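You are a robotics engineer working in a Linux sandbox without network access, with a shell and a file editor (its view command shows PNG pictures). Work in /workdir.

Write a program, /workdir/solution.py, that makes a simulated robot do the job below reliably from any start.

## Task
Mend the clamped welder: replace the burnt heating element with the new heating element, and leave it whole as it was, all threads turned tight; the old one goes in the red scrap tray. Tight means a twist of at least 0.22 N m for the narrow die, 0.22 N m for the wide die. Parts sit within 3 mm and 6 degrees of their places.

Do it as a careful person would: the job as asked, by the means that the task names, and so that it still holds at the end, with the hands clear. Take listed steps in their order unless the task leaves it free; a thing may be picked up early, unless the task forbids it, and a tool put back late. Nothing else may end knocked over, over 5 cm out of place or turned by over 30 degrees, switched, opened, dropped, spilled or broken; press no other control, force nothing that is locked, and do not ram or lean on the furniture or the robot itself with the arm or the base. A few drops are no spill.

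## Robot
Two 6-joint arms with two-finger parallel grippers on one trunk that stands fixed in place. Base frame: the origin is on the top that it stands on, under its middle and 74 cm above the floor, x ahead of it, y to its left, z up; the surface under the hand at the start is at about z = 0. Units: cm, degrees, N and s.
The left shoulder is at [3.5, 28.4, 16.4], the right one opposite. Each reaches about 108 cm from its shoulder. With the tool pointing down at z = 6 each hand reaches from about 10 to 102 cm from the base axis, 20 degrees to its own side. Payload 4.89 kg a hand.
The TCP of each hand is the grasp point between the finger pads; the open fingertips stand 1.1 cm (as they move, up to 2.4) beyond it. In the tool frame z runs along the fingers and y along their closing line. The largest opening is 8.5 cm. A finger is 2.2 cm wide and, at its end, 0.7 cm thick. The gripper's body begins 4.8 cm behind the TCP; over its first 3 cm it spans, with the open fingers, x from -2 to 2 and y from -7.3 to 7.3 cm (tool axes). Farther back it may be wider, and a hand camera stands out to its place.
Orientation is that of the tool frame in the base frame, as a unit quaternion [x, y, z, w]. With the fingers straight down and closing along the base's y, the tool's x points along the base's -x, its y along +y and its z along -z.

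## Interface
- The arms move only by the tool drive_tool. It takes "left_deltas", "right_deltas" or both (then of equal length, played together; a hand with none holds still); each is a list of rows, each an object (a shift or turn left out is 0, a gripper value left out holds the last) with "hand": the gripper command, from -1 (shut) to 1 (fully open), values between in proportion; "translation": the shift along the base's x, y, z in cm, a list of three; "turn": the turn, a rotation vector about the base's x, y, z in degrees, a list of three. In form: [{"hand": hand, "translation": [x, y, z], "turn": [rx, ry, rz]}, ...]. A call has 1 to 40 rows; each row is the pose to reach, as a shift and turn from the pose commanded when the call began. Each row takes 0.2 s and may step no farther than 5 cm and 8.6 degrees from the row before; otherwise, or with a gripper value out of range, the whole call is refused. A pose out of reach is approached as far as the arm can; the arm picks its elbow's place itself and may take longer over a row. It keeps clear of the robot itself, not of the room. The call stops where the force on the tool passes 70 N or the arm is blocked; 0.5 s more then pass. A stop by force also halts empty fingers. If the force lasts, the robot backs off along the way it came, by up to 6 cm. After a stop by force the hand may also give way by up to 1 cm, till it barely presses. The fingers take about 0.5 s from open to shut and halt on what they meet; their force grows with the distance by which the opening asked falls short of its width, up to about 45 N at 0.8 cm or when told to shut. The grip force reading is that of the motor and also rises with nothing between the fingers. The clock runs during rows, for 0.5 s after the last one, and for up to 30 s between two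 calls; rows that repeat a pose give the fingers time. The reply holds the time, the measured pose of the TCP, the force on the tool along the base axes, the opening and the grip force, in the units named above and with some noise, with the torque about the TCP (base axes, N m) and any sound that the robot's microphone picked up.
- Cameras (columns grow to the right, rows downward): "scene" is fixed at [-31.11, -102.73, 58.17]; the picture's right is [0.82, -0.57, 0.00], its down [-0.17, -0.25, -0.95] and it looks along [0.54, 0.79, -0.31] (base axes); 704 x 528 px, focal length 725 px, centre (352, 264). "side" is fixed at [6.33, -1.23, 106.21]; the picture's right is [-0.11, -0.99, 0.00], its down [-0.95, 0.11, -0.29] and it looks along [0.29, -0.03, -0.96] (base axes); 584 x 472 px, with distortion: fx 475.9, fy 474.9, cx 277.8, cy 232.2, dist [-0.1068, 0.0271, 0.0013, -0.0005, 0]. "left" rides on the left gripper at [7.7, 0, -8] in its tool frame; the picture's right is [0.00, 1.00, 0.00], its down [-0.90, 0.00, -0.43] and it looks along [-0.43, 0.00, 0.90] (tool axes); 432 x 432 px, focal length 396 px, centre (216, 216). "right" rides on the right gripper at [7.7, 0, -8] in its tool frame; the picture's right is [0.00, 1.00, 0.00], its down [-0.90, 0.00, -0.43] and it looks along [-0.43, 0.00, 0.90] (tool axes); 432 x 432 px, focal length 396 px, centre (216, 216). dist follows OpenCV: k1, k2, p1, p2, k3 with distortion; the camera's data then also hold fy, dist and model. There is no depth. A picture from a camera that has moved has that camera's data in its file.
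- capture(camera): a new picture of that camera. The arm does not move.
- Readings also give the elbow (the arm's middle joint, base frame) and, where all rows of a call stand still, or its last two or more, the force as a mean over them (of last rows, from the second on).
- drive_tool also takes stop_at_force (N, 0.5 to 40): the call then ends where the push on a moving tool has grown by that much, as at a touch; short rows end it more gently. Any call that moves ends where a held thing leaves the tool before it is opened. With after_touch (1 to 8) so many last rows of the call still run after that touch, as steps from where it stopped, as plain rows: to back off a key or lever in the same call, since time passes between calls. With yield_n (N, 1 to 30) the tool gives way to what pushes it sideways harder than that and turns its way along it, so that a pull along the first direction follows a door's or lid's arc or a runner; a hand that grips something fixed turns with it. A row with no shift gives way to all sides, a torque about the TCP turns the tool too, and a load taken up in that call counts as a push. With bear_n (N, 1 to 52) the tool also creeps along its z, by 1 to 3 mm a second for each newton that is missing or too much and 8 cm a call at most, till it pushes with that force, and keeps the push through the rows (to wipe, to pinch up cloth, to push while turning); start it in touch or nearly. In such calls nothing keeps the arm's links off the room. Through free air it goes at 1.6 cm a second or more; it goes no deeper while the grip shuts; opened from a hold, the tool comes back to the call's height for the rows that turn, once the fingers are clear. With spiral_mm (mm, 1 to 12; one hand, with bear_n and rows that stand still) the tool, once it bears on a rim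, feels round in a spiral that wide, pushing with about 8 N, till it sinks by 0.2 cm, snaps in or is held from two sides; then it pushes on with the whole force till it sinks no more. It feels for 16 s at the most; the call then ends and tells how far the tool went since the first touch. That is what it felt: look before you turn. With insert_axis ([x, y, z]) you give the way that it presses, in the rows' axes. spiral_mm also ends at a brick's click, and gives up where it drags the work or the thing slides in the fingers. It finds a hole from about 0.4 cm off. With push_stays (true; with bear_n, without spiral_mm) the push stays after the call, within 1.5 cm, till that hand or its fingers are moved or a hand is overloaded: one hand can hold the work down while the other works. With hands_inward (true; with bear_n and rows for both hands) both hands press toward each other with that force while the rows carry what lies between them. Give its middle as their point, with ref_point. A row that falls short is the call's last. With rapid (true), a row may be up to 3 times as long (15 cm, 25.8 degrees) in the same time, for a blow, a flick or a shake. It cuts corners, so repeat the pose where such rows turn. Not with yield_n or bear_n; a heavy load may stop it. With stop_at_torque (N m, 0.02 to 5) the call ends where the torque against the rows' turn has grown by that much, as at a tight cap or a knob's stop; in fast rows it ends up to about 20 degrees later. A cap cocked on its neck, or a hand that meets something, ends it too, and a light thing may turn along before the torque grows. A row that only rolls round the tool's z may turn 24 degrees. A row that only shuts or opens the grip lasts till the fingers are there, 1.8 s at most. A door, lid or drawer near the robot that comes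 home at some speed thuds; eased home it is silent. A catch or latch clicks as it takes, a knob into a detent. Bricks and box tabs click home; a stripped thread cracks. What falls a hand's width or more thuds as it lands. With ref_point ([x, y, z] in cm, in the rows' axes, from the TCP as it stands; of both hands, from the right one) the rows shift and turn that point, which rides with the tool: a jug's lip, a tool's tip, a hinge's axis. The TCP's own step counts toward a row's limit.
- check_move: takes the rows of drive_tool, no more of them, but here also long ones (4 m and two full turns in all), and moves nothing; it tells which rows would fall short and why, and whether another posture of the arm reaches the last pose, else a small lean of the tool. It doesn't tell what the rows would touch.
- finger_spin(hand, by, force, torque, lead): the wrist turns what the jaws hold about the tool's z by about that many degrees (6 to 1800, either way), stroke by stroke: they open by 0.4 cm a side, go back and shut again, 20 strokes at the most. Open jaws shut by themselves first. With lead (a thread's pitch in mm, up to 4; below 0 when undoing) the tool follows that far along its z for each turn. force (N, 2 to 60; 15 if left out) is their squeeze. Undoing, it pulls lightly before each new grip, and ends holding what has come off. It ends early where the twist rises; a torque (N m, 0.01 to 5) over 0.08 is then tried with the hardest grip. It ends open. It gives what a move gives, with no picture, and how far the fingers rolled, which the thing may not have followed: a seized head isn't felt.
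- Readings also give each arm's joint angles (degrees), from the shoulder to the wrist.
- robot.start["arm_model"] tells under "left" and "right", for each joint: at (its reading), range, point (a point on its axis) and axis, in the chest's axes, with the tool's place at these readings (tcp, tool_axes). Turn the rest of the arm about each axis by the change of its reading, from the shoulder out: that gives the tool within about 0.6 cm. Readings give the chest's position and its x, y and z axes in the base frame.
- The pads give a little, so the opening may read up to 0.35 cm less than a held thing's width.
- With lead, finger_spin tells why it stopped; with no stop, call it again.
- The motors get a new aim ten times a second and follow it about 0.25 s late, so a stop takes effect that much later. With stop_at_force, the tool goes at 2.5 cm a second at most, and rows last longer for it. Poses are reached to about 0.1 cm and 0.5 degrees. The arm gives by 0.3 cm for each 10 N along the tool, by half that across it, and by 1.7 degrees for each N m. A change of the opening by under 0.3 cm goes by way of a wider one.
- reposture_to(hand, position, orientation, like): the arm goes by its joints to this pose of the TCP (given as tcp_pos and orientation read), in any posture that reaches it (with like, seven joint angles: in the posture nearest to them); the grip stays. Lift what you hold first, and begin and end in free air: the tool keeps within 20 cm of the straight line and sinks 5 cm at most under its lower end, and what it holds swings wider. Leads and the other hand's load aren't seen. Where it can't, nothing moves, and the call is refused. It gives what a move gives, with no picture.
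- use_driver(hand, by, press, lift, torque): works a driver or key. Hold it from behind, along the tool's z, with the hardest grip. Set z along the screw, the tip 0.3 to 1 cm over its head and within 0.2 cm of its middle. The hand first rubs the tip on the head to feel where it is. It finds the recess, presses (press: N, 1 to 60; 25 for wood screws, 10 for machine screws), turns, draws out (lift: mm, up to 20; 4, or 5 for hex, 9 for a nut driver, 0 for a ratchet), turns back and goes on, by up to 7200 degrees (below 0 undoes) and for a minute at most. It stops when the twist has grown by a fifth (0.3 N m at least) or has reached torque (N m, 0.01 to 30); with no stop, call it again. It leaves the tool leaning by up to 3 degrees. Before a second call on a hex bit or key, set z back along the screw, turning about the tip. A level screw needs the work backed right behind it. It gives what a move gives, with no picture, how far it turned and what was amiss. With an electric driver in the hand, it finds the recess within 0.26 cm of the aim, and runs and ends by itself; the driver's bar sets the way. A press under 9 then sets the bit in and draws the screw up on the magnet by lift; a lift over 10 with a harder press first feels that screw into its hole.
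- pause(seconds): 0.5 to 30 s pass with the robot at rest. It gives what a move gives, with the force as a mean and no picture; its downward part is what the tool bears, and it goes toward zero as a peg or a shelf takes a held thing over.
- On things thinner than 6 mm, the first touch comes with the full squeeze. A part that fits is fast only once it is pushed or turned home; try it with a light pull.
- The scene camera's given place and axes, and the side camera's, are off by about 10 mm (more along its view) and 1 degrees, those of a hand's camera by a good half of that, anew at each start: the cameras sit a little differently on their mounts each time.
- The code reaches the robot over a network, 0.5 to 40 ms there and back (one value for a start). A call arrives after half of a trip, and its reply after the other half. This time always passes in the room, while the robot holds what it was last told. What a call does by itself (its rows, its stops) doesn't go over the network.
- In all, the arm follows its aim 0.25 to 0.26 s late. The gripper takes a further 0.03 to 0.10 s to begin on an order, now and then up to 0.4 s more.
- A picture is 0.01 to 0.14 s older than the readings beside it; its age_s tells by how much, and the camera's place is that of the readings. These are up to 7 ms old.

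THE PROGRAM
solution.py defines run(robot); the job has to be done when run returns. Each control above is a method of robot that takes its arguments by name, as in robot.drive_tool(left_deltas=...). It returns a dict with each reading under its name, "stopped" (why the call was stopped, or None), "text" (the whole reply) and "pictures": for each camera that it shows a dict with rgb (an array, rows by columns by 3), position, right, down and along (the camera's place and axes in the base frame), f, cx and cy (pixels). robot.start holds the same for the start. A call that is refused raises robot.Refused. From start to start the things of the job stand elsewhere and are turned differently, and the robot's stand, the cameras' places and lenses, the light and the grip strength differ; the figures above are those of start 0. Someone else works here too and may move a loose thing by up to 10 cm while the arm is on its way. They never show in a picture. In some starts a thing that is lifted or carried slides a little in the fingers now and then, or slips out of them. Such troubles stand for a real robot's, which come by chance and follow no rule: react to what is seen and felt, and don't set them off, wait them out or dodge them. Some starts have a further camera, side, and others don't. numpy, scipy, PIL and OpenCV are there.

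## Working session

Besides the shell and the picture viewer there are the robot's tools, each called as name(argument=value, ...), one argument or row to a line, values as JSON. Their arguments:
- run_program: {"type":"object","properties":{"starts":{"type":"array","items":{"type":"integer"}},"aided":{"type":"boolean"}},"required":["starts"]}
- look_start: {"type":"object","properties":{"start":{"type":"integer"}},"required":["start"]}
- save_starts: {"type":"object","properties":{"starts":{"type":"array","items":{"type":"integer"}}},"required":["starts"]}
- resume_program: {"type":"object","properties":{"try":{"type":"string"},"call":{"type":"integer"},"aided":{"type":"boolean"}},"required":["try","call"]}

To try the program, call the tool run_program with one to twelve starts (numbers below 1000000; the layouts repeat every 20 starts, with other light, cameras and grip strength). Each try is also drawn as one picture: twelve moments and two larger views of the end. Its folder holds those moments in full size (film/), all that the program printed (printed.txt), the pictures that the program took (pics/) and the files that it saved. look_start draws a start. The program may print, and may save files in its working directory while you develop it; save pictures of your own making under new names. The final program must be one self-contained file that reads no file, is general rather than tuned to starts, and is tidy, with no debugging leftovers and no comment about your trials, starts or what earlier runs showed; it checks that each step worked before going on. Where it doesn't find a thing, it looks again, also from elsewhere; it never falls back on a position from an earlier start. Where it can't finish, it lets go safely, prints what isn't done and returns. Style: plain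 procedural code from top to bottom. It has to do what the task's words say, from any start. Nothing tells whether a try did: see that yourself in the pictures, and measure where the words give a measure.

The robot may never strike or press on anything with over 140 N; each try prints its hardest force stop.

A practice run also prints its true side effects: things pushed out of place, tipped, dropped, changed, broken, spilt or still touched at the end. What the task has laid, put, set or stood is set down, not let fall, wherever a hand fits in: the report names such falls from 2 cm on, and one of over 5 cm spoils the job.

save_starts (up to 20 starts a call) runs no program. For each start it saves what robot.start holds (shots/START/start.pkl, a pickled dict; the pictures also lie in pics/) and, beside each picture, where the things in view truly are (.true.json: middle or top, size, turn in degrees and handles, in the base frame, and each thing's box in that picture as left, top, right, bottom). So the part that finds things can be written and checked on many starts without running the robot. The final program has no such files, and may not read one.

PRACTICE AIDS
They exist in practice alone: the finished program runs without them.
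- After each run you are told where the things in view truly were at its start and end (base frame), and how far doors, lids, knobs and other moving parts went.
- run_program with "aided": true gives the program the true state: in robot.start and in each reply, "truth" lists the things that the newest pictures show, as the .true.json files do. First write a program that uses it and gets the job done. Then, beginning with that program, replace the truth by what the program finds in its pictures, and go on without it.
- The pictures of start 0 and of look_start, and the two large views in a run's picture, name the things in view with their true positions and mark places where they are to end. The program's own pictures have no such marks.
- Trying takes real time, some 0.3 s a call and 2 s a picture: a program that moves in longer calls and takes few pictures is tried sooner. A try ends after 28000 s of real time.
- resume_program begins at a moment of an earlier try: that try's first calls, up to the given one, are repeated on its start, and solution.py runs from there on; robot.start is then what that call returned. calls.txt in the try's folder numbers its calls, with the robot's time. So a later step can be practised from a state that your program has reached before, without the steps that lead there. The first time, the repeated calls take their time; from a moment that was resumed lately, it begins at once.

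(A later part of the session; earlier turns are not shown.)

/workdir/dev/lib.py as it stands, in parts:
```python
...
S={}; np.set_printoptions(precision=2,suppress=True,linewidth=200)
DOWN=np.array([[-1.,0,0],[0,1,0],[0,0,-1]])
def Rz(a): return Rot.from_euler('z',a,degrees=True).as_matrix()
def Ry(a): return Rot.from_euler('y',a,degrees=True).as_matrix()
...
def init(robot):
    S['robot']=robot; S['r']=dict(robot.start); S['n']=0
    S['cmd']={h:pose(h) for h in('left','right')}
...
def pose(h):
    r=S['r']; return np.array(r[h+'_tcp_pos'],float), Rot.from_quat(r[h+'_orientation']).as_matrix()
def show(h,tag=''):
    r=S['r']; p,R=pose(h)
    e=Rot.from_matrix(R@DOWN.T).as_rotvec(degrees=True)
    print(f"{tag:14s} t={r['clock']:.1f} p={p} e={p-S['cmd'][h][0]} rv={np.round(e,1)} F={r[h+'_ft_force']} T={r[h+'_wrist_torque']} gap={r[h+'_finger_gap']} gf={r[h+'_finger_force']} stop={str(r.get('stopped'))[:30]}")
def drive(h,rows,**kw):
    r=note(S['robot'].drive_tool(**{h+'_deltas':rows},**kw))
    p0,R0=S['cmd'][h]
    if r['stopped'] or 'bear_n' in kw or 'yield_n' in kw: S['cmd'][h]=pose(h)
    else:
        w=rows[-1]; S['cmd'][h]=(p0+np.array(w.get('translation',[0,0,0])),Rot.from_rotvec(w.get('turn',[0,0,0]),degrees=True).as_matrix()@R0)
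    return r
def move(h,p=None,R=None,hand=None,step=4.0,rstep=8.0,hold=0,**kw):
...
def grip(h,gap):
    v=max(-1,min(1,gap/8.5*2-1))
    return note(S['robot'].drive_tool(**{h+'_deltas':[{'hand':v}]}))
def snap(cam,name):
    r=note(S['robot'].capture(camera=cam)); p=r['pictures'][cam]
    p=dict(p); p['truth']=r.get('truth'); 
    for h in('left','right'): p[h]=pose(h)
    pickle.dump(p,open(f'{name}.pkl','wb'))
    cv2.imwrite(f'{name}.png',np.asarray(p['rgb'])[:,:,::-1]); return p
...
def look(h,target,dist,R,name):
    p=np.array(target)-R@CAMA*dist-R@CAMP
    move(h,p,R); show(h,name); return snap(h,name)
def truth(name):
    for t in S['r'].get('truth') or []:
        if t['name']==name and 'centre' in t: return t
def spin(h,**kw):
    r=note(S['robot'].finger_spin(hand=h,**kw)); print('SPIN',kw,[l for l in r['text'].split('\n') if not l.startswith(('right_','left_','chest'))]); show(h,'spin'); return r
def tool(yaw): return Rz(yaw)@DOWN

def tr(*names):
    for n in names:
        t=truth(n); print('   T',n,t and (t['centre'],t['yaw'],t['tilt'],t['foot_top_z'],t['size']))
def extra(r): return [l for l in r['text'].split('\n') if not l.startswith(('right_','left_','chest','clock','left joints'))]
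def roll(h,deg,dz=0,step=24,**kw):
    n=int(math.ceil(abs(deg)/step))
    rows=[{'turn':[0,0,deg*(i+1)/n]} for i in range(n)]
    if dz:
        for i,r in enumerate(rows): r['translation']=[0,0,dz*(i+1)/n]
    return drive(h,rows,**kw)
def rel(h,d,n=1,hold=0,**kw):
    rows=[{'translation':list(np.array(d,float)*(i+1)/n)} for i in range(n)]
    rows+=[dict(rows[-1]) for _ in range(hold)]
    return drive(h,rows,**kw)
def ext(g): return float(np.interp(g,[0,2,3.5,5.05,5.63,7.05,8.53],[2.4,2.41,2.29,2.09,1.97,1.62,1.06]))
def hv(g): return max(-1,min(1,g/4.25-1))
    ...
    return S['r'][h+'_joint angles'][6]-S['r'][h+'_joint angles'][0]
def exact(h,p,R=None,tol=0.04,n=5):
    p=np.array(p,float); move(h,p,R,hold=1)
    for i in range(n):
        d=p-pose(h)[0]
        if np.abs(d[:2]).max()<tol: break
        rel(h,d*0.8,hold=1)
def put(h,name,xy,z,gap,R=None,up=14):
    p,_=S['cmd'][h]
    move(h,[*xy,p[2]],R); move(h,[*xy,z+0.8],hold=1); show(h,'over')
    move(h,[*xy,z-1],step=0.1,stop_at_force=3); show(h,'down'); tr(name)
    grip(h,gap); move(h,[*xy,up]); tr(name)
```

View /workdir/dev/v1.png

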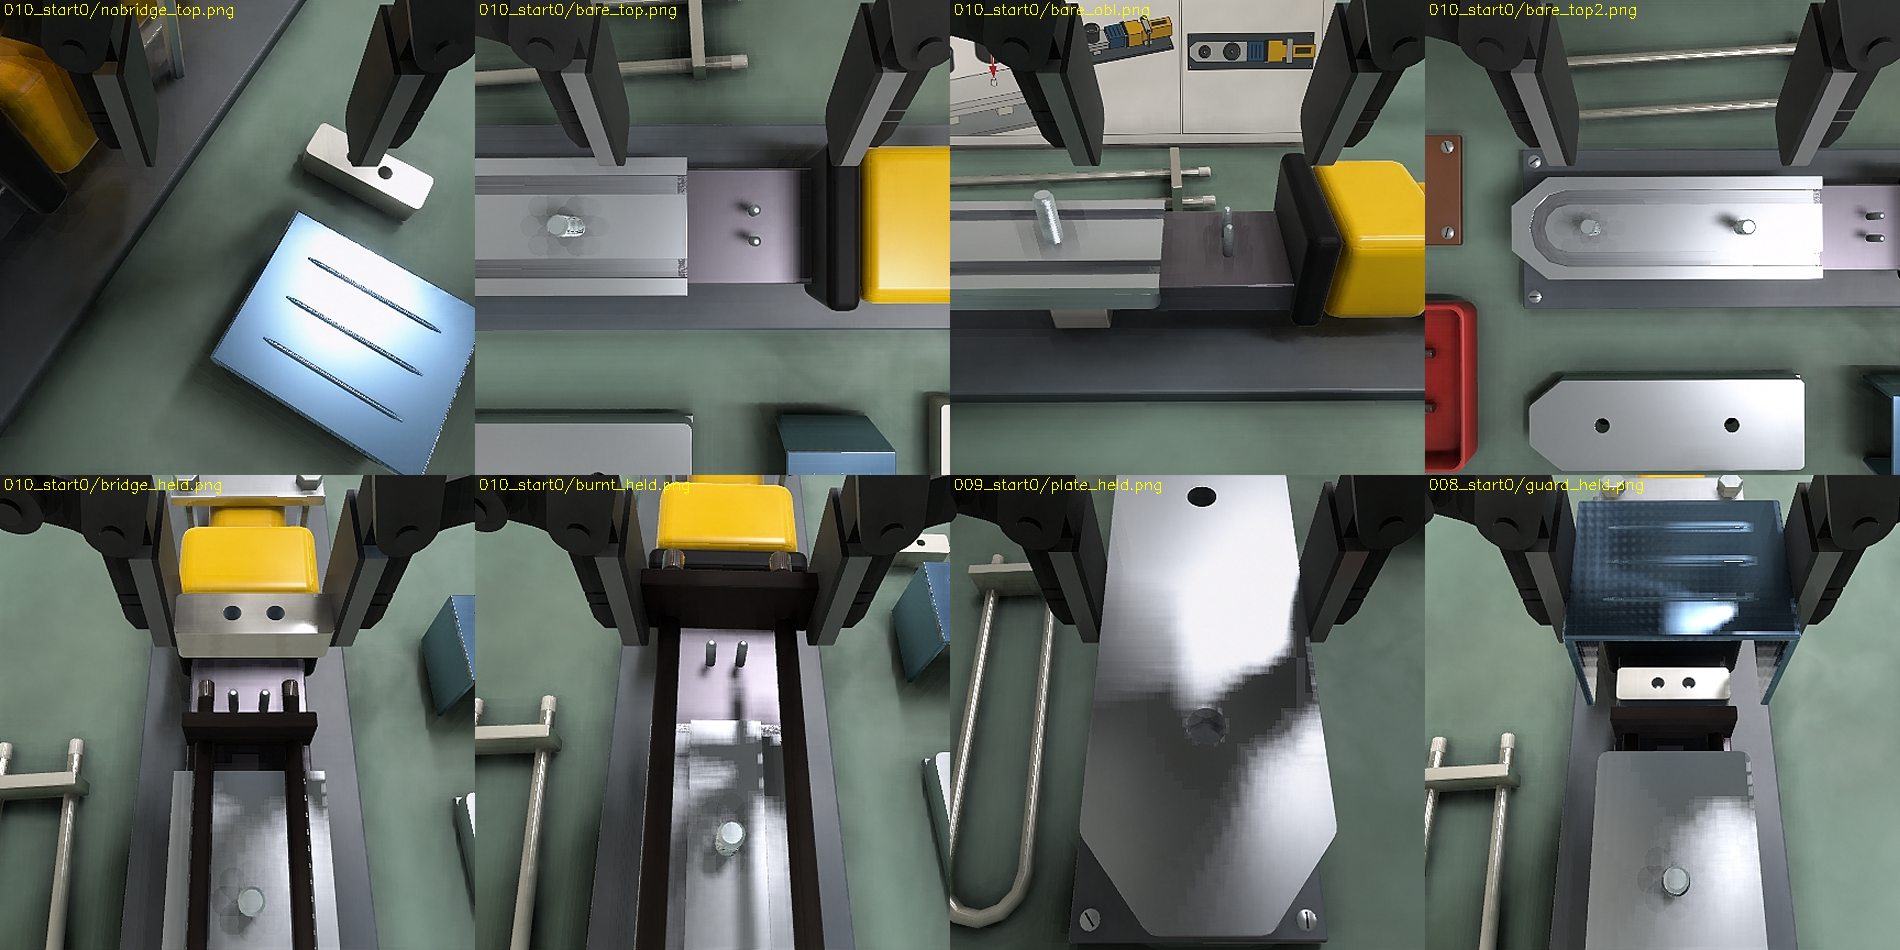

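```bash
cd /workdir; grep -n -i -E "short|stopped" runs/010_start0/printed.txt | cut -c1-220 | head -5; python3 - <<'E'
s=open('/workdir/dev/lib.py').read()
a=s.index('def exact('); b=s.index('def put(')
s=s[:a]+'''def exact(h,p,R=None,tol=0.04,n=6):
    p=np.array(p,float); R=S['cmd'][h][1] if R is None else R
    move(h,p,R,hold=1)
    for i in range(n):
        d=p-pose(h)[0]; rv=Rot.from_matrix(R@pose(h)[1].T).as_rotvec(degrees=True)
        if np.abs(d[:2]).max()<tol and abs(d[2])<0.15 and np.abs(rv).max()<0.3: break
        row={'translation':list(d*0.85),'turn':list(rv*(np.abs(rv)>0.2))}
        drive(h,[row,row]); S['cmd'][h]=(p,R)
'''+s[b:]
open('/workdir/dev/lib.py','w').write(s)
E
cat > dev/e10.py <<'E'
def seat(h,name,xy,z,R,pre,f=8):
    move(h,[*xy,13],R); exact(h,[*xy,z+pre],R); show(h,'over'); tr(name); snap(h,name[:5]+'_over')
    r=rel(h,[0,0,-pre-0.6],n=int((pre+0.6)/0.1),stop_at_force=f); show(h,'seat'); print(extra(r)); tr(name)
def run(robot):
    init(robot)
    h='left'
    move(h,[38.2,-12.9,14]); 
    t=truth('new heating element'); a=np.radians(t['yaw']); c=np.array(t['centre'][:2])+7.6*np.array([np.cos(a),np.sin(a)])
    move(h,[*c,14],tool(t['yaw']),hand=hv(6.2)); exact(h,[*c,7]); snap(h,'new_pre'); exact(h,[*c,0.2+ext(4.8)]); show(h,'at'); grip(h,0); show(h,'grip'); tr('new heating element')
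    move(h,[*c,13],step=2); snap(h,'new_held'); show(h,'held'); tr('new heating element')
    seat(h,'new heating element',[38.2,-12.9],3.9+ext(4.8),tool(-90),1.2)
    grip(h,6.2); tr('new heating element'); rel(h,[0,0,7],n=4); snap(h,'new_in')
    t=truth('porcelain bridge'); c=np.array(t['centre'][:2])+[0,-0.5]
    move(h,[*c,13],tool(-90),hand=hv(5.8)); exact(h,[*c,0.1+ext(4.4)]); grip(h,0); show(h,'grip'); move(h,[*c,13])
    seat(h,'porcelain bridge',[38.2,-14.7],4.6+ext(4.4),tool(-90),1.6)
    grip(h,5.8); tr('porcelain bridge'); rel(h,[0,0,7],n=4)
    t=truth('upper half plate'); c=np.array(t['centre'][:2])
    move(h,[*c,13],tool(-90),hand=hv(7.2)); exact(h,[*c,0.15+ext(5.6)]); grip(h,0); show(h,'grip'); move(h,[*c,13])
    seat(h,'upper half plate',[38.2,-3],4.35+ext(5.6),tool(-90),2.6)
    grip(h,7.2); tr('upper half plate'); rel(h,[0,0,7],n=4)
    t=truth('terminal guard'); c=np.array(t['centre'][:2])
    move(h,[*c,13],tool(-90),hand=hv(7.2)); exact(h,[*c,3.4]); grip(h,0); show(h,'grip'); move(h,[*c,13])
    seat(h,'terminal guard',[38.2,-14.1],6.0,tool(-90),4,f=15)
    r=rel(h,[0,0,0.15],hold=3); show(h,'pull'); print(extra(r));  r=rel(h,[0,0,-0.15],hold=1)
    grip(h,7.2); tr('terminal guard'); rel(h,[0,0,7],n=4)
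E
cat dev/lib.py dev/e10.py > solution.py
```

```text
12:down           t=250.0 p=[ 27.53 -24.55   2.3 ] e=[0. 0. 0.] rv=[  0.4  -0.3 -89.8] F=[0.3, 0.3, -0.1] T=[0.01, 0.04, -0.01] gap=4.4 gf=44.5 stop=stopped in row 9 (left hand): 
15:nobridge_top   t=253.3 p=[ 31.2  -21.73   5.09] e=[0. 0. 0.] rv=[  2.5   7.1 -59.4] F=[-0.6, 0.2, 0.3] T=[0.05, -0.09, 0.04] gap=5.39 gf=1.0 stop=stopped in row 6 (left hand): 
30:down           t=276.9 p=[28.81 13.88  2.61] e=[0. 0. 0.] rv=[ -1.3   1.4 -89.7] F=[-1.2, -0.7, 1.1] T=[-0.07, -0.03, -0.01] gap=4.85 gf=44.7 stop=stopped in row 10 (left hand):
```

resume_program(
  try="runs/010_start0",
  call=180,
  aided=true,
)

```text
start 0: the program crashed; ended at 368 s after 72 calls; force stops 3, the hardest at 70 N; side effects: rp hood is still touched; picture: runs/011_start0/film.png
truly, at the start (base frame, cm): new heating element middle [47.5, -4.2, 0.9], turned -87.0 degrees; upper half plate middle [38.2, -3.0, 4.8], turned -90.0 degrees; terminal guard middle [38.2, -14.1, 4.4], turned -90.0 degrees; narrow die middle [38.2, 1.0, 6.9], turned -90.0 degrees; wide die middle [38.2, -7.0, 7.2], turned -90.0 degrees; red scrap tray top [28.7, 21.5, 0.4], turned -90.0 degrees; leaflet middle [63.1, -2.0, 13.3], turned -90.0 degrees; red scrap tray middle [28.7, 21.5, 1.1], turned -90.0 degrees
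truly, at the end (base frame, cm): new heating element middle [38.2, -5.4, 4.7], turned -90.0 degrees; upper half plate middle [38.2, -2.9, 4.9], turned -90.0 degrees; porcelain bridge middle [38.2, -14.2, 5.1], turned -90.0 degrees; terminal guard middle [38.2, -14.1, 8.1], turned -90.0 degrees; narrow die middle [17.9, 6.0, 1.5], turned -31.0 degrees; wide die middle [18.0, -6.0, 1.8], turned -19.0 degrees; burnt heating element middle [43.9, -4.3, 1.5], turned -92.0 degrees; red scrap tray top [28.4, 21.5, 0.4], turned -91.0 degrees; leaflet middle [63.1, -2.0, 13.3], turned -90.0 degrees; red scrap tray middle [28.4, 21.5, 1.1], turned -91.0 degrees
 5.1], -90.0, 1, [4.5, 5.7], [1.4, 4.4, 1.2])
   T porcelain bridge ([38.2, -14.2, 5.1], -90.0, 0, [4.5, 5.7], [1.4, 4.4, 1.2])
grip           t=343.7 p=[26.08 -3.02  2.13] e=[-0.02 -0.02  0.  ] rv=[ -0.   -0.1 -90.2] F=[0.5, -0.4, 0.2] T=[-0.01, 0.06, -0.01] gap=5.61 gf=44.5 stop=None
over           t=349.1 p=[38.2  -2.99  8.93] e=[0.   0.01 0.  ] rv=[ -0.1  -0.1 -90.2] F=[-0.1, -0.3, -2.6] T=[-0.01, 0.0, 0.01] gap=5.61 gf=45.1 stop=None
   T upper half plate ([38.2, -2.9, 7.4], -90.0, 0, [6.8, 8.0], [17.0, 5.6, 1.2])
seat           t=355.5 p=[38.13 -3.    6.47] e=[0. 0. 0.] rv=[  0.1   0.1 -90.1] F=[0.4, -0.5, -2.6] T=[0.0, -0.01, 0.0] gap=5.61 gf=44.1 stop=stopped in row 29 (left hand):
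['stops so far: 3, the hardest at 70 N', "stopped in row 29 (left hand): the force on the tool changed by as much as was asked; the commanded pose now lies on the row's line, as far along as the tool got"]
   T upper half plate ([38.2, -2.9, 4.9], -90.0, 0, [4.3, 5.6], [17.0, 5.6, 1.2])
   T upper half plate ([38.2, -2.9, 4.9], -90.0, 1, [4.2, 5.6], [17.0, 5.6, 1.2])
grip           t=364.8 p=[ 26.01 -17.89   3.41] e=[0.01 0.01 0.01] rv=[  0.1   0.1 -90.2] F=[-0.6, -1.2, 0.8] T=[0.0, 0.02, 0.01] gap=5.6 gf=44.8 stop=None
over           t=368.2 p=[ 38.2  -14.07  10.14] e=[0.   0.03 0.14] rv=[  0.1   0.1 -90.2] F=[0.0, 0.2, -0.2] T=[-0.04, 0.0, -0.01] gap=5.6 gf=44.2 stop=None
   T terminal guard ([38.2, -14.1, 8.1], -90.0, 0, [6.3, 9.9], [4.6, 5.6, 3.7])
Traceback (most recent call last):
  File "solution.py", line 113, in run
    seat(h,'terminal guard',[38.2,-14.1],6.0,tool(-90),4,f=15)
    ~~~~^^^^^^^^^^^^^^^^^^^^^^^^^^^^^^^^^^^^^^^^^^^^^^^^^^^^^^
  File "solution.py", line 93, in seat
    r=rel(h,[0,0,-pre-0.6],n=int((pre+0.6)/0.1),stop_at_force=f); show(h,'seat'); print(extra(r)); tr(name)
  File "solution.py", line 73, in rel
    return drive(h,rows,**kw)
  File "solution.py", line 20, in drive
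    r=note(S['robot'].drive_tool(**{h+'_deltas':rows},**kw))
           ~~~~~~~~~~~~~~~~~~~~~^^^^^^^^^^^^^^^^^^^^^^^^^^^
Refused: the rows must be a list of 1 to 40 entries
```

```bash
cd /workdir; R=runs/011_start0; head -16 $R/printed.txt | cut -c1-150; tail -1 $R/calls.txt
```

```text
at             t=298.0 p=[ 47.96 -11.74   2.34] e=[0.06 0.05 0.02] rv=[ -0.3   0.1 -86.9] F=[11.7, -1.3, 11.2] T=[0.02, 1.03, 0.1] gap=6.11 gf=0.1 sto
grip           t=299.5 p=[ 47.72 -11.74   2.15] e=[-0.18  0.05 -0.17] rv=[  0.1  -0.1 -87.1] F=[5.5, 0.4, 9.1] T=[0.01, 0.51, -0.04] gap=4.81 gf=44.6 
   T new heating element ([47.3, -4.2, 0.9], -87.0, 0, [-0.1, 2.0], [19.8, 4.8, 2.1])
held           t=301.2 p=[ 47.55 -11.7   12.55] e=[-0.35  0.09 -0.45] rv=[  0.6  -0.5 -87.1] F=[-0.3, -0.3, -1.6] T=[-0.01, 0.01, -0.02] gap=4.81 gf=4
   T new heating element ([47.2, -4.1, 11.3], -87.0, 1, [10.3, 12.4], [19.8, 4.8, 2.1])
over           t=308.2 p=[ 38.18 -12.93   7.18] e=[-0.02 -0.03 -0.04] rv=[  0.1   0.3 -90.2] F=[0.5, 0.2, -1.7] T=[-0.04, 0.02, -0.04] gap=4.81 gf=44.
   T new heating element ([38.2, -5.3, 6.0], -90.0, 0, [4.9, 7.0], [19.8, 4.8, 2.1])
seat           t=312.0 p=[ 38.24 -12.95   5.96] e=[0. 0. 0.] rv=[  0.1   0.4 -90.1] F=[-1.1, 0.0, -0.7] T=[-0.05, 0.0, 0.02] gap=4.81 gf=45.2 stop=sto
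['stops so far: 3, the hardest at 70 N', "stopped in row 16 (left hand): the force on the tool changed by as much as was asked; the commanded pose now
   T new heating element ([38.2, -5.4, 4.8], -90.0, 0, [3.7, 5.8], [19.8, 4.8, 2.1])
   T new heating element ([38.2, -5.4, 4.7], -90.0, 0, [3.7, 5.8], [19.8, 4.8, 2.1])
grip           t=324.3 p=[ 27.69 -24.62   2.25] e=[ 0.09 -0.02 -0.02] rv=[  0.3   0.3 -90.2] F=[-0.2, 0.3, -0.6] T=[0.03, -0.01, 0.0] gap=4.42 gf=44.8
over           t=327.9 p=[ 38.22 -14.68   8.35] e=[ 0.02  0.02 -0.02] rv=[  0.1   0.1 -90.2] F=[-0.1, -0.2, 0.4] T=[0.03, 0.03, -0.01] gap=4.42 gf=44.
   T porcelain bridge ([38.2, -14.1, 6.7], -90.0, 1, [6.1, 7.3], [1.4, 4.4, 1.2])
seat           t=332.5 p=[ 38.22 -14.76   6.75] e=[0. 0. 0.] rv=[  0.3   0.3 -90.2] F=[0.9, 0.0, 0.3] T=[0.0, 0.03, -0.02] gap=4.42 gf=44.5 stop=stopp
['stops so far: 3, the hardest at 70 N', "stopped in row 20 (left hand): the force on the tool changed by as much as was asked; the commanded pose now
251 368.3 s capture
```

```bash
cd /workdir; cat > dev/e11.py <<'E'
def tq(h):
    r=S['r']; return f"z={r[h+'_tcp_pos'][2]} j7={r[h+'_joint angles'][6]} Tz={r[h+'_wrist_torque'][2]} F={r[h+'_ft_force']} gap={r[h+'_finger_gap']} gf={r[h+'_finger_force']} {str(r['stopped'])[:60]} {[e for e in extra(r) if 'heard' in e]}"
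def run(robot):
    init(robot)
    move('right',[45,-55,38])
    h='left'
    move(h,[38.2,-14.1,13],tool(-90),hand=hv(7.2))
    exact(h,[38.2,-14.1,6.0]); grip(h,0); 
    r=rel(h,[0,0,4.2],n=14,stop_at_force=30); print('guard',tq(h))
    for off in ([0,0],[0.15,0],[0,0.2],[0,-0.2]):
        exact(h,[38.2+off[0],-14.1+off[1],10.0]); 
        r=rel(h,[0,0,-4.6],n=40,stop_at_force=12); print('seat',off,S['r']['left_tcp_pos'],tq(h)); tr('terminal guard')
        if off[1]<0: break
        r=rel(h,[0,0,4.2],n=14,stop_at_force=30); print('  pull',tq(h))
    grip(h,7.2); move(h,[38.2,-14.1,13]);tr('terminal guard')
    xy=[38.2,1]; z=8.5; dia=3.5; name='narrow die'
    move(h,[*xy,13],tool(-90),hand=hv(dia+1.2))
    roll(h,-168-S['r']['left_joint angles'][6])
    exact(h,[*xy,z]); grip(h,0)
    for i in range(8):
        roll(h,2,step=1); print('undo',tq(h))
    for i in range(7):
        if i: grip(h,0)
        r=roll(h,336 if i else 320,dz=0.117)
        if i==6: break
        grip(h,dia+1.0); roll(h,-336)
    r=rel(h,[0,0,1.5],n=8,stop_at_force=10); print('pull',tq(h)); tr(name)
E
cat dev/lib.py dev/e11.py > solution.py
```

```text
(no output)
```

run_program(
  starts=[0],
  aided=true,
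)

```text
start 0: the program ran to its end; ended at 149 s after 84 calls; force stops 0; side effects: rp small is still touched; picture: runs/012_start0/film.png
truly, at the start (base frame, cm): new heating element middle [47.5, -4.2, 0.9], turned -87.0 degrees; upper half plate middle [38.2, -3.0, 4.8], turned -90.0 degrees; terminal guard middle [38.2, -14.1, 4.4], turned -90.0 degrees; narrow die middle [38.2, 1.0, 6.9], turned -90.0 degrees; wide die middle [38.2, -7.0, 7.2], turned -90.0 degrees; red scrap tray top [28.7, 21.5, 0.4], turned -90.0 degrees; leaflet middle [63.1, -2.0, 13.3], turned -90.0 degrees; red scrap tray middle [28.7, 21.5, 1.1], turned -90.0 degrees
truly, at the end (base frame, cm): new heating element middle [47.5, -4.2, 0.9], turned -87.0 degrees; upper half plate middle [38.2, -3.0, 4.8], turned -90.0 degrees; porcelain bridge middle [38.2, -14.2, 5.1], turned -90.0 degrees; terminal guard middle [38.2, -14.1, 6.3], turned -90.0 degrees; narrow die middle [38.3, 1.0, 9.2], turned 103.0 degrees; wide die middle [38.2, -7.0, 7.2], turned -90.0 degrees; burnt heating element middle [38.2, -5.3, 4.7], turned -90.0 degrees; red scrap tray top [28.7, 21.5, 0.4], turned -90.0 degrees; leaflet middle [63.1, -2.0, 13.3], turned -90.0 degrees; red scrap tray middle [28.7, 21.5, 1.1], turned -90.0 degrees
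guard z=10.11 j7=-41.7 Tz=0.0 F=[0.4, 0.7, 0.1] gap=5.6 gf=44.6 None ['heard: pop']
seat [0, 0] [38.2, -14.07, 5.98] z=5.98 j7=-41.8 Tz=0.05 F=[0.8, 1.6, -0.1] gap=5.6 gf=44.4 stopped in row 40 (left hand): the force on the tool changed ['heard: snap']
   T terminal guard ([38.2, -14.1, 4.4], -90.0, 0, [2.6, 6.3], [4.6, 5.6, 3.7])
  pull z=10.11 j7=-42.0 Tz=0.0 F=[0.0, 0.4, -0.5] gap=5.6 gf=44.2 None ['heard: pop']
seat [0.15, 0] [38.38, -14.12, 9.17] z=9.17 j7=-41.8 Tz=-0.01 F=[0.1, -0.6, 1.6] gap=5.6 gf=44.4 stopped in row 14 (left hand): the force on the tool changed []
   T terminal guard ([38.4, -14.2, 7.6], -90.0, 0, [5.8, 9.4], [4.6, 5.6, 3.7])
  pull z=13.21 j7=-41.8 Tz=-0.01 F=[0.1, 0.6, -1.3] gap=5.6 gf=44.9 None []
seat [0, 0.2] [38.19, -14.06, 5.99] z=5.99 j7=-41.8 Tz=0.0 F=[-1.9, -3.2, 0.6] gap=5.6 gf=44.6 stopped in row 40 (left hand): the force on the tool changed ['heard: snap']
   T terminal guard ([38.2, -14.1, 4.4], -90.0, 0, [2.6, 6.3], [4.6, 5.6, 3.7])
  pull z=10.14 j7=-41.8 Tz=-0.02 F=[-0.6, -0.3, 0.8] gap=5.6 gf=45.1 None ['heard: pop']
seat [0, -0.2] [38.21, -14.29, 9.97] z=9.97 j7=-41.7 Tz=-0.03 F=[0.5, -0.3, 0.7] gap=5.6 gf=44.5 stopped in row 6 (left hand): the force on the tool changed  []
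   T terminal guard ([38.2, -14.4, 8.4], -90.0, 0, [6.6, 10.3], [4.6, 5.6, 3.7])
   T terminal guard ([38.2, -14.1, 6.3], -90.0, 52, [3.4, 9.3], [4.6, 5.6, 3.7])
undo z=8.47 j7=-166.0 Tz=-0.01 F=[-1.2, -1.9, -0.1] gap=3.46 gf=44.1 None []
undo z=8.47 j7=-164.2 Tz=-0.03 F=[-0.5, 0.5, 0.5] gap=3.46 gf=44.4 None []
undo z=8.47 j7=-162.2 Tz=0.04 F=[0.9, -0.7, -1.5] gap=3.46 gf=44.4 None []
undo z=8.47 j7=-160.0 Tz=0.01 F=[0.3, 0.4, -2.8] gap=3.46 gf=44.5 None []
undo z=8.47 j7=-158.3 Tz=-0.04 F=[0.3, -3.9, -1.5] gap=3.46 gf=43.9 None []
undo z=8.48 j7=-155.9 Tz=-0.02 F=[-1.8, -2.1, -1.3] gap=3.46 gf=44.8 None []
undo z=8.48 j7=-154.1 Tz=-0.02 F=[-0.6, 1.0, 0.2] gap=3.46 gf=44.0 None []
undo z=8.48 j7=-152.1 Tz=-0.03 F=[2.9, -3.4, -1.5] gap=3.46 gf=44.8 None []
pull z=10.89 j7=167.8 Tz=-0.01 F=[0.2, -0.8, -0.5] gap=3.48 gf=44.4 None []
   T narrow die ([38.3, 1.0, 9.2], 103.0, 0, [7.7, 10.6], [3.5, 3.5, 2.9])
```

```bash
cd /workdir; R=runs/012_start0; head -8 $R/printed.txt | cut -c1-200; tail -1 $R/calls.txt
```

```text
guard z=10.11 j7=-41.7 Tz=0.0 F=[0.4, 0.7, 0.1] gap=5.6 gf=44.6 None ['heard: pop']
seat [0, 0] [38.2, -14.07, 5.98] z=5.98 j7=-41.8 Tz=0.05 F=[0.8, 1.6, -0.1] gap=5.6 gf=44.4 stopped in row 40 (left hand): the force on the tool changed ['heard: snap']
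   T terminal guard ([38.2, -14.1, 4.4], -90.0, 0, [2.6, 6.3], [4.6, 5.6, 3.7])
  pull z=10.11 j7=-42.0 Tz=0.0 F=[0.0, 0.4, -0.5] gap=5.6 gf=44.2 None ['heard: pop']
seat [0.15, 0] [38.38, -14.12, 9.17] z=9.17 j7=-41.8 Tz=-0.01 F=[0.1, -0.6, 1.6] gap=5.6 gf=44.4 stopped in row 14 (left hand): the force on the tool changed []
   T terminal guard ([38.4, -14.2, 7.6], -90.0, 0, [5.8, 9.4], [4.6, 5.6, 3.7])
  pull z=13.21 j7=-41.8 Tz=-0.01 F=[0.1, 0.6, -1.3] gap=5.6 gf=44.9 None []
seat [0, 0.2] [38.19, -14.06, 5.99] z=5.99 j7=-41.8 Tz=0.0 F=[-1.9, -3.2, 0.6] gap=5.6 gf=44.6 stopped in row 40 (left hand): the force on the tool changed ['heard: snap']
84 149.0 s drive_tool
```

```bash
cd /workdir; cat > dev/e12.py <<'E'
def tq(h):
    r=S['r']; return f"p={r[h+'_tcp_pos']} j7={r[h+'_joint angles'][6]} Tz={r[h+'_wrist_torque'][2]} F={r[h+'_ft_force']} gap={r[h+'_finger_gap']} gf={r[h+'_finger_force']} {str(r['stopped'])[:60]} {[e for e in extra(r) if 'heard' in e]}"
def run(robot):
    init(robot)
    h='left'; name='narrow die'; dia=3.5
    R=pose(h)[1]; yaw=np.degrees(np.arctan2(-R[1,0],-R[0,0])); R=tool(yaw)
    for off in ([0.3,0],[0.2,0],[0.1,0],[0,0]):
        exact(h,[38.2+off[0],1+off[1],10.2],R)
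        r=rel(h,[0,0,-1.5],n=20,stop_at_force=5); print('touch',off,tq(h)); tr(name)
        if off[0]: rel(h,[0,0,1])
    rel(h,[0,0,-0.2],hold=1); print('press',tq(h))
    for i in range(7):
        r=roll(h,-48,dz=-0.017); print('turn',tq(h)); tr(name)
    r=rel(h,[0,0,1.0],n=10,stop_at_force=6); print('pull',tq(h)); tr(name)
    for i in range(4):
        grip(h,dia+1.0); roll(h,336); grip(h,0); r=roll(h,-336,dz=-0.117,stop_at_torque=0.15); print('run',tq(h)); tr(name)
    grip(h,dia+1.0); roll(h,336)
E
cat dev/lib.py dev/e12.py > solution.py
```

```text
(no output)
```

resume_program(
  try="runs/012_start0",
  call=84,
  aided=true,
)

```text
start 0: the program ran to its end; ended at 229 s after 52 calls; force stops 0; side effects: none; picture: runs/013_start0/film.png
truly, at the start (base frame, cm): new heating element middle [47.5, -4.2, 0.9], turned -87.0 degrees; upper half plate middle [38.2, -3.0, 4.8], turned -90.0 degrees; terminal guard middle [38.2, -14.1, 4.4], turned -90.0 degrees; narrow die middle [38.2, 1.0, 6.9], turned -90.0 degrees; wide die middle [38.2, -7.0, 7.2], turned -90.0 degrees; red scrap tray top [28.7, 21.5, 0.4], turned -90.0 degrees; leaflet middle [63.1, -2.0, 13.3], turned -90.0 degrees; red scrap tray middle [28.7, 21.5, 1.1], turned -90.0 degrees
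truly, at the end (base frame, cm): new heating element middle [47.5, -4.2, 0.9], turned -87.0 degrees; upper half plate middle [38.2, -3.0, 4.8], turned -90.0 degrees; porcelain bridge middle [38.2, -14.2, 5.1], turned -90.0 degrees; terminal guard middle [38.2, -14.1, 6.3], turned -90.0 degrees; narrow die middle [38.2, 1.0, 7.0], turned -138.0 degrees; wide die middle [38.2, -7.0, 7.2], turned -90.0 degrees; burnt heating element middle [38.2, -5.3, 4.7], turned -90.0 degrees; red scrap tray top [28.7, 21.5, 0.4], turned -90.0 degrees; red scrap tray middle [28.7, 21.5, 1.1], turned -90.0 degrees; leaflet middle [63.1, -2.0, 13.3], turned -90.0 degrees
9.35] j7=167.8 Tz=0.03 F=[-0.4, 0.3, -1.4] gap=3.5 gf=44.5 stopped in row 12 (left hand): the force on the tool changed []
   T narrow die ([38.2, 1.0, 7.6], 103.0, 0, [6.2, 9.1], [3.5, 3.5, 2.9])
touch [0, 0] p=[38.16, 1.03, 9.47] j7=167.8 Tz=0.0 F=[0.0, 0.4, -0.1] gap=3.5 gf=44.2 stopped in row 11 (left hand): the force on the tool changed []
   T narrow die ([38.2, 1.0, 7.6], 104.0, 0, [6.2, 9.1], [3.5, 3.5, 2.9])
press p=[38.17, 1.03, 9.47] j7=167.8 Tz=-0.01 F=[-3.0, 3.1, 2.4] gap=3.5 gf=44.7 None []
turn p=[38.2, 1.05, 9.45] j7=119.8 Tz=0.01 F=[1.6, 3.7, 2.5] gap=3.5 gf=44.7 None []
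   T narrow die ([38.2, 1.0, 7.6], 56.0, 0, [6.1, 9.0], [3.5, 3.5, 2.9])
turn p=[38.24, 1.04, 9.45] j7=71.6 Tz=0.04 F=[1.4, 3.8, 2.7] gap=3.5 gf=44.8 None []
   T narrow die ([38.2, 1.0, 7.6], 8.0, 0, [6.1, 9.0], [3.5, 3.5, 2.9])
turn p=[38.24, 1.0, 9.44] j7=23.8 Tz=0.02 F=[1.1, -1.5, 4.5] gap=3.5 gf=44.5 None []
   T narrow die ([38.2, 1.0, 7.6], -40.0, 0, [6.1, 9.0], [3.5, 3.5, 2.9])
turn p=[38.21, 0.95, 9.39] j7=-24.2 Tz=0.02 F=[1.8, -0.6, 5.5] gap=3.5 gf=44.5 None []
   T narrow die ([38.2, 1.0, 7.5], -88.0, 0, [6.1, 9.0], [3.5, 3.5, 2.9])
turn p=[38.16, 0.94, 9.37] j7=-72.1 Tz=0.05 F=[-1.6, -4.1, 4.7] gap=3.5 gf=44.7 None []
   T narrow die ([38.2, 1.0, 7.5], -136.0, 0, [6.1, 9.0], [3.5, 3.5, 2.9])
turn p=[38.14, 0.98, 9.38] j7=-120.2 Tz=0.03 F=[-1.7, 1.2, 5.6] gap=3.5 gf=44.4 None []
   T narrow die ([38.2, 1.0, 7.5], 176.0, 0, [6.1, 9.0], [3.5, 3.5, 2.9])
turn p=[38.14, 1.02, 9.36] j7=-168.2 Tz=0.06 F=[-0.1, 4.0, 5.6] gap=3.5 gf=44.1 None []
   T narrow die ([38.2, 1.0, 7.5], 128.0, 0, [6.0, 8.9], [3.5, 3.5, 2.9])
pull p=[38.14, 1.02, 9.36] j7=-168.0 Tz=-0.04 F=[-0.2, -0.2, -1.0] gap=3.5 gf=44.1 stopped in row 7 (left hand): the force on the tool changed  []
   T narrow die ([38.2, 1.0, 7.5], 128.0, 0, [6.0, 8.9], [3.5, 3.5, 2.9])
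run p=[38.21, 0.99, 9.24] j7=-168.3 Tz=0.01 F=[0.5, 0.8, 0.0] gap=3.47 gf=44.6 None []
   T narrow die ([38.2, 1.0, 7.4], 152.0, 0, [5.9, 8.8], [3.5, 3.5, 2.9])
run p=[38.18, 0.99, 9.15] j7=-168.0 Tz=0.04 F=[1.9, 2.8, -0.3] gap=3.43 gf=44.7 None []
   T narrow die ([38.2, 1.0, 7.3], 173.0, 0, [5.8, 8.7], [3.5, 3.5, 2.9])
run p=[38.17, 1.02, 9.04] j7=-168.4 Tz=0.0 F=[-0.8, 1.3, 3.2] gap=3.4 gf=44.2 None []
   T narrow die ([38.2, 1.0, 7.1], -162.0, 0, [5.7, 8.6], [3.5, 3.5, 2.9])
run p=[38.24, 0.99, 8.89] j7=-168.0 Tz=-0.05 F=[0.8, 0.1, 0.5] gap=3.48 gf=44.6 None []
   T narrow die ([38.2, 1.0, 7.0], -138.0, 0, [5.6, 8.5], [3.5, 3.5, 2.9])
```

```bash
cd /workdir; R=runs/013_start0; head -9 $R/printed.txt | cut -c1-200; tail -1 $R/calls.txt
```

```text
touch [0.3, 0] p=[38.47, 0.93, 9.67] j7=167.7 Tz=0.01 F=[-0.4, 0.5, 0.5] gap=3.5 gf=45.2 stopped in row 12 (left hand): the force on the tool changed []
   T narrow die ([38.5, 0.9, 7.9], 103.0, 0, [6.4, 9.4], [3.5, 3.5, 2.9])
touch [0.2, 0] p=[38.44, 1.05, 9.64] j7=167.6 Tz=-0.01 F=[0.1, -0.1, -0.4] gap=3.5 gf=44.5 stopped in row 9 (left hand): the force on the tool changed  []
   T narrow die ([38.5, 1.0, 7.9], 103.0, 0, [6.4, 9.4], [3.5, 3.5, 2.9])
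touch [0.1, 0] p=[38.17, 1.05, 9.35] j7=167.8 Tz=0.03 F=[-0.4, 0.3, -1.4] gap=3.5 gf=44.5 stopped in row 12 (left hand): the force on the tool changed []
   T narrow die ([38.2, 1.0, 7.6], 103.0, 0, [6.2, 9.1], [3.5, 3.5, 2.9])
touch [0, 0] p=[38.16, 1.03, 9.47] j7=167.8 Tz=0.0 F=[0.0, 0.4, -0.1] gap=3.5 gf=44.2 stopped in row 11 (left hand): the force on the tool changed []
   T narrow die ([38.2, 1.0, 7.6], 104.0, 0, [6.2, 9.1], [3.5, 3.5, 2.9])
press p=[38.17, 1.03, 9.47] j7=167.8 Tz=-0.01 F=[-3.0, 3.1, 2.4] gap=3.5 gf=44.7 None []
136 228.7 s drive_tool
```

```bash
cd /workdir; cat > dev/e13.py <<'E'
def tq(h):
    r=S['r']; return f"p={r[h+'_tcp_pos']} j7={r[h+'_joint angles'][6]} Tz={r[h+'_wrist_torque'][2]} F={r[h+'_ft_force']} gap={r[h+'_finger_gap']} gf={r[h+'_finger_force']} {str(r['stopped'])[:160]} {[e for e in extra(r) if 'heard' in e]}"
def run(robot):
    init(robot)
    h='left'; name='narrow die'; dia=3.5
    for k in range(3):
        grip(h,0); r=roll(h,-320,dz=-0.11,step=8,stop_at_torque=0.15); print('run',tq(h)); tr(name)
        if r['stopped']: break
        grip(h,dia+1.0); roll(h,320)
    for i in range(14):
        r=roll(h,-2,step=1); print('more',tq(h)); tr(name)
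        if r['left_wrist_torque'][2]>0.9: break
    grip(h,dia+1.0); print(tq(h)); tr(name); roll(h,30)
    spin(h,by=90,force=20,torque=0.3,lead=1.25); tr(name)
E
cat dev/lib.py dev/e13.py > solution.py
```

```text
(no output)
```

resume_program(
  try="runs/013_start0",
  call=136,
  aided=true,
)

```text
start 0: the program ran to its end; ended at 275 s after 23 calls; force stops 0; side effects: none; picture: runs/014_start0/film.png
truly, at the start (base frame, cm): new heating element middle [47.5, -4.2, 0.9], turned -87.0 degrees; upper half plate middle [38.2, -3.0, 4.8], turned -90.0 degrees; terminal guard middle [38.2, -14.1, 4.4], turned -90.0 degrees; narrow die middle [38.2, 1.0, 6.9], turned -90.0 degrees; wide die middle [38.2, -7.0, 7.2], turned -90.0 degrees; red scrap tray top [28.7, 21.5, 0.4], turned -90.0 degrees; leaflet middle [63.1, -2.0, 13.3], turned -90.0 degrees; red scrap tray middle [28.7, 21.5, 1.1], turned -90.0 degrees
truly, at the end (base frame, cm): new heating element middle [47.5, -4.2, 0.9], turned -87.0 degrees; upper half plate middle [38.2, -3.0, 4.8], turned -90.0 degrees; porcelain bridge middle [38.2, -14.2, 5.1], turned -90.0 degrees; terminal guard middle [38.2, -14.1, 6.3], turned -90.0 degrees; narrow die middle [38.2, 1.0, 6.8], turned 76.0 degrees; wide die middle [38.2, -7.0, 7.2], turned -90.0 degrees; burnt heating element middle [38.2, -5.3, 4.7], turned -90.0 degrees; red scrap tray top [28.7, 21.5, 0.4], turned -90.0 degrees; red scrap tray middle [28.7, 21.5, 1.1], turned -90.0 degrees; leaflet middle [63.1, -2.0, 13.3], turned -90.0 degrees
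7, 8.72] j7=-3.2 Tz=0.24 F=[-1.3, 0.1, 3.2] gap=3.39 gf=44.8 None []
   T narrow die ([38.2, 1.0, 6.9], 93.0, 0, [5.4, 8.3], [3.5, 3.5, 2.9])
more p=[38.24, 0.97, 8.72] j7=-5.0 Tz=0.27 F=[-0.5, 1.2, -0.1] gap=3.39 gf=44.8 None []
   T narrow die ([38.2, 1.0, 6.9], 91.0, 0, [5.4, 8.3], [3.5, 3.5, 2.9])
more p=[38.24, 0.96, 8.72] j7=-6.9 Tz=0.3 F=[-0.7, -0.6, 0.8] gap=3.39 gf=44.4 None []
   T narrow die ([38.2, 1.0, 6.9], 89.0, 0, [5.4, 8.3], [3.5, 3.5, 2.9])
more p=[38.24, 0.96, 8.72] j7=-8.7 Tz=0.34 F=[0.3, 0.0, -0.1] gap=3.39 gf=45.5 None []
   T narrow die ([38.2, 1.0, 6.9], 88.0, 0, [5.4, 8.3], [3.5, 3.5, 2.9])
more p=[38.23, 0.96, 8.72] j7=-10.6 Tz=0.41 F=[2.7, -2.2, -0.3] gap=3.39 gf=44.7 None []
   T narrow die ([38.2, 1.0, 6.9], 87.0, 0, [5.4, 8.3], [3.5, 3.5, 2.9])
more p=[38.24, 0.95, 8.72] j7=-12.5 Tz=0.52 F=[-0.4, -0.3, 0.4] gap=3.36 gf=44.5 None []
   T narrow die ([38.2, 1.0, 6.8], 85.0, 0, [5.4, 8.3], [3.5, 3.5, 2.9])
more p=[38.24, 0.95, 8.72] j7=-14.6 Tz=0.55 F=[0.1, 1.1, -0.2] gap=3.36 gf=44.5 None []
   T narrow die ([38.2, 1.0, 6.8], 84.0, 0, [5.4, 8.3], [3.5, 3.5, 2.9])
more p=[38.24, 0.95, 8.72] j7=-16.5 Tz=0.63 F=[-0.3, 0.7, 0.1] gap=3.39 gf=44.6 None []
   T narrow die ([38.2, 1.0, 6.8], 82.0, 0, [5.4, 8.3], [3.5, 3.5, 2.9])
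more p=[38.23, 0.94, 8.73] j7=-18.5 Tz=0.69 F=[1.2, -0.4, 1.2] gap=3.39 gf=44.7 None []
   T narrow die ([38.2, 1.0, 6.8], 81.0, 0, [5.4, 8.3], [3.5, 3.5, 2.9])
more p=[38.23, 0.95, 8.73] j7=-20.2 Tz=0.65 F=[0.7, -1.1, 0.0] gap=3.39 gf=44.6 None []
   T narrow die ([38.2, 1.0, 6.8], 80.0, 0, [5.4, 8.3], [3.5, 3.5, 2.9])
more p=[38.23, 0.95, 8.73] j7=-22.1 Tz=0.73 F=[-2.1, -3.7, 1.3] gap=3.39 gf=45.3 None []
   T narrow die ([38.2, 1.0, 6.8], 78.0, 0, [5.4, 8.3], [3.5, 3.5, 2.9])
more p=[38.22, 0.95, 8.73] j7=-24.0 Tz=0.59 F=[-2.8, 0.1, 2.6] gap=3.39 gf=44.7 None []
   T narrow die ([38.2, 1.0, 6.8], 77.0, 0, [5.4, 8.3], [3.5, 3.5, 2.9])
p=[38.22, 0.95, 8.73] j7=-25.6 Tz=0.0 F=[-0.7, 0.3, -0.4] gap=4.54 gf=0.0 None []
   T narrow die ([38.2, 1.0, 6.8], 77.0, 0, [5.4, 8.3], [3.5, 3.5, 2.9])
SPIN {'by': 90, 'force': 20, 'torque': 0.3, 'lead': 1.25} ['clock: 275.5', 'fingers rolled: 0.0', 'strokes: 2', 'stopped: the twist at the wrist rose to the torque asked for']
spin           t=275.5 p=[38.25  0.98  8.75] e=[0.   0.   0.04] rv=[ -0.1  -0.1 -30.9] F=[-0.1, 0.2, -0.5] T=[-0.03, -0.04, 0.01] gap=5.09 gf=0.0 stop=the twist at the wrist rose to
   T narrow die ([38.2, 1.0, 6.8], 76.0, 0, [5.4, 8.3], [3.5, 3.5, 2.9])
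```

```bash
cd /workdir; R=$(ls -d runs/* | tail -1); echo $R; grep -v '   T' $R/printed.txt | head -12 | cut -c1-260; tail -1 $R/calls.txt
```

```text
runs/014_start0
run p=[38.15, 1.01, 8.77] j7=-152.1 Tz=-0.03 F=[0.7, -0.5, 0.0] gap=3.49 gf=44.7 None []
run p=[38.25, 0.98, 8.71] j7=2.1 Tz=-0.18 F=[-0.2, 1.5, 0.8] gap=3.39 gf=44.6 stopped in row 23 (left hand): the torque grew by the amount asked; the commanded pose is now the measured one []
more p=[38.25, 0.97, 8.71] j7=0.8 Tz=0.16 F=[0.2, -0.2, -0.2] gap=3.39 gf=44.7 None []
more p=[38.25, 0.97, 8.72] j7=-1.1 Tz=0.27 F=[-1.9, -4.3, 0.2] gap=3.39 gf=44.5 None []
more p=[38.24, 0.97, 8.72] j7=-3.2 Tz=0.24 F=[-1.3, 0.1, 3.2] gap=3.39 gf=44.8 None []
more p=[38.24, 0.97, 8.72] j7=-5.0 Tz=0.27 F=[-0.5, 1.2, -0.1] gap=3.39 gf=44.8 None []
more p=[38.24, 0.96, 8.72] j7=-6.9 Tz=0.3 F=[-0.7, -0.6, 0.8] gap=3.39 gf=44.4 None []
more p=[38.24, 0.96, 8.72] j7=-8.7 Tz=0.34 F=[0.3, 0.0, -0.1] gap=3.39 gf=45.5 None []
more p=[38.23, 0.96, 8.72] j7=-10.6 Tz=0.41 F=[2.7, -2.2, -0.3] gap=3.39 gf=44.7 None []
more p=[38.24, 0.95, 8.72] j7=-12.5 Tz=0.52 F=[-0.4, -0.3, 0.4] gap=3.36 gf=44.5 None []
more p=[38.24, 0.95, 8.72] j7=-14.6 Tz=0.55 F=[0.1, 1.1, -0.2] gap=3.36 gf=44.5 None []
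more p=[38.24, 0.95, 8.72] j7=-16.5 Tz=0.63 F=[-0.3, 0.7, 0.1] gap=3.39 gf=44.6 None []
159 275.5 s finger_spin
```

```bash
cd /workdir; cat > dev/e14.py <<'E'
def run(robot):
    init(robot)
    h='left'
    p=pose('right')[0]
    move('right',[p[0]-3,p[1],42]); move('right',[55,-45,42])
    p=pose(h)[0]; move(h,[p[0]-3,p[1],40])
    V=Ry(25.5)@DOWN
    look(h,[35,24,0],50,V,'s0')
    look(h,[35,-2,0],50,V,'s1')
    w=np.array(truth('upper half plate')['centre']); w[2]=5
    look(h,w+[0,-2,0],26,tool(0),'c0')
    look(h,w+[0,-2,0],24,Ry(25.5)@DOWN,'c1')
    look(h,w+[0,-3,0],24,tool(-90),'c2')
    look(h,w+[0,-3,0],26,Rz(-160)@Ry(15)@DOWN,'c3')
    move(h,R=tool(-30))
    look(h,w+[0,-1,0],26,tool(90),'c4')
    t=truth('new heating element'); c=np.array(t['centre'])
    look(h,c,36,tool(0),'n0')
    look(h,c,34,tool(-90),'n1')
    move(h,R=tool(0))
    look(h,c,34,tool(90),'n2')
    move(h,R=tool(0))
    a=np.radians(t['yaw']); yaw=t['yaw'] if t['yaw']<140 else t['yaw']-360
    move(h,R=tool(yaw/2))
    look(h,c+5*np.array([np.cos(a),np.sin(a),0]),21,tool(yaw),'n3')
    print(S['r']['text'][-300:])
E
cat dev/lib.py dev/e14.py > solution.py
```

```text
(no output)
```

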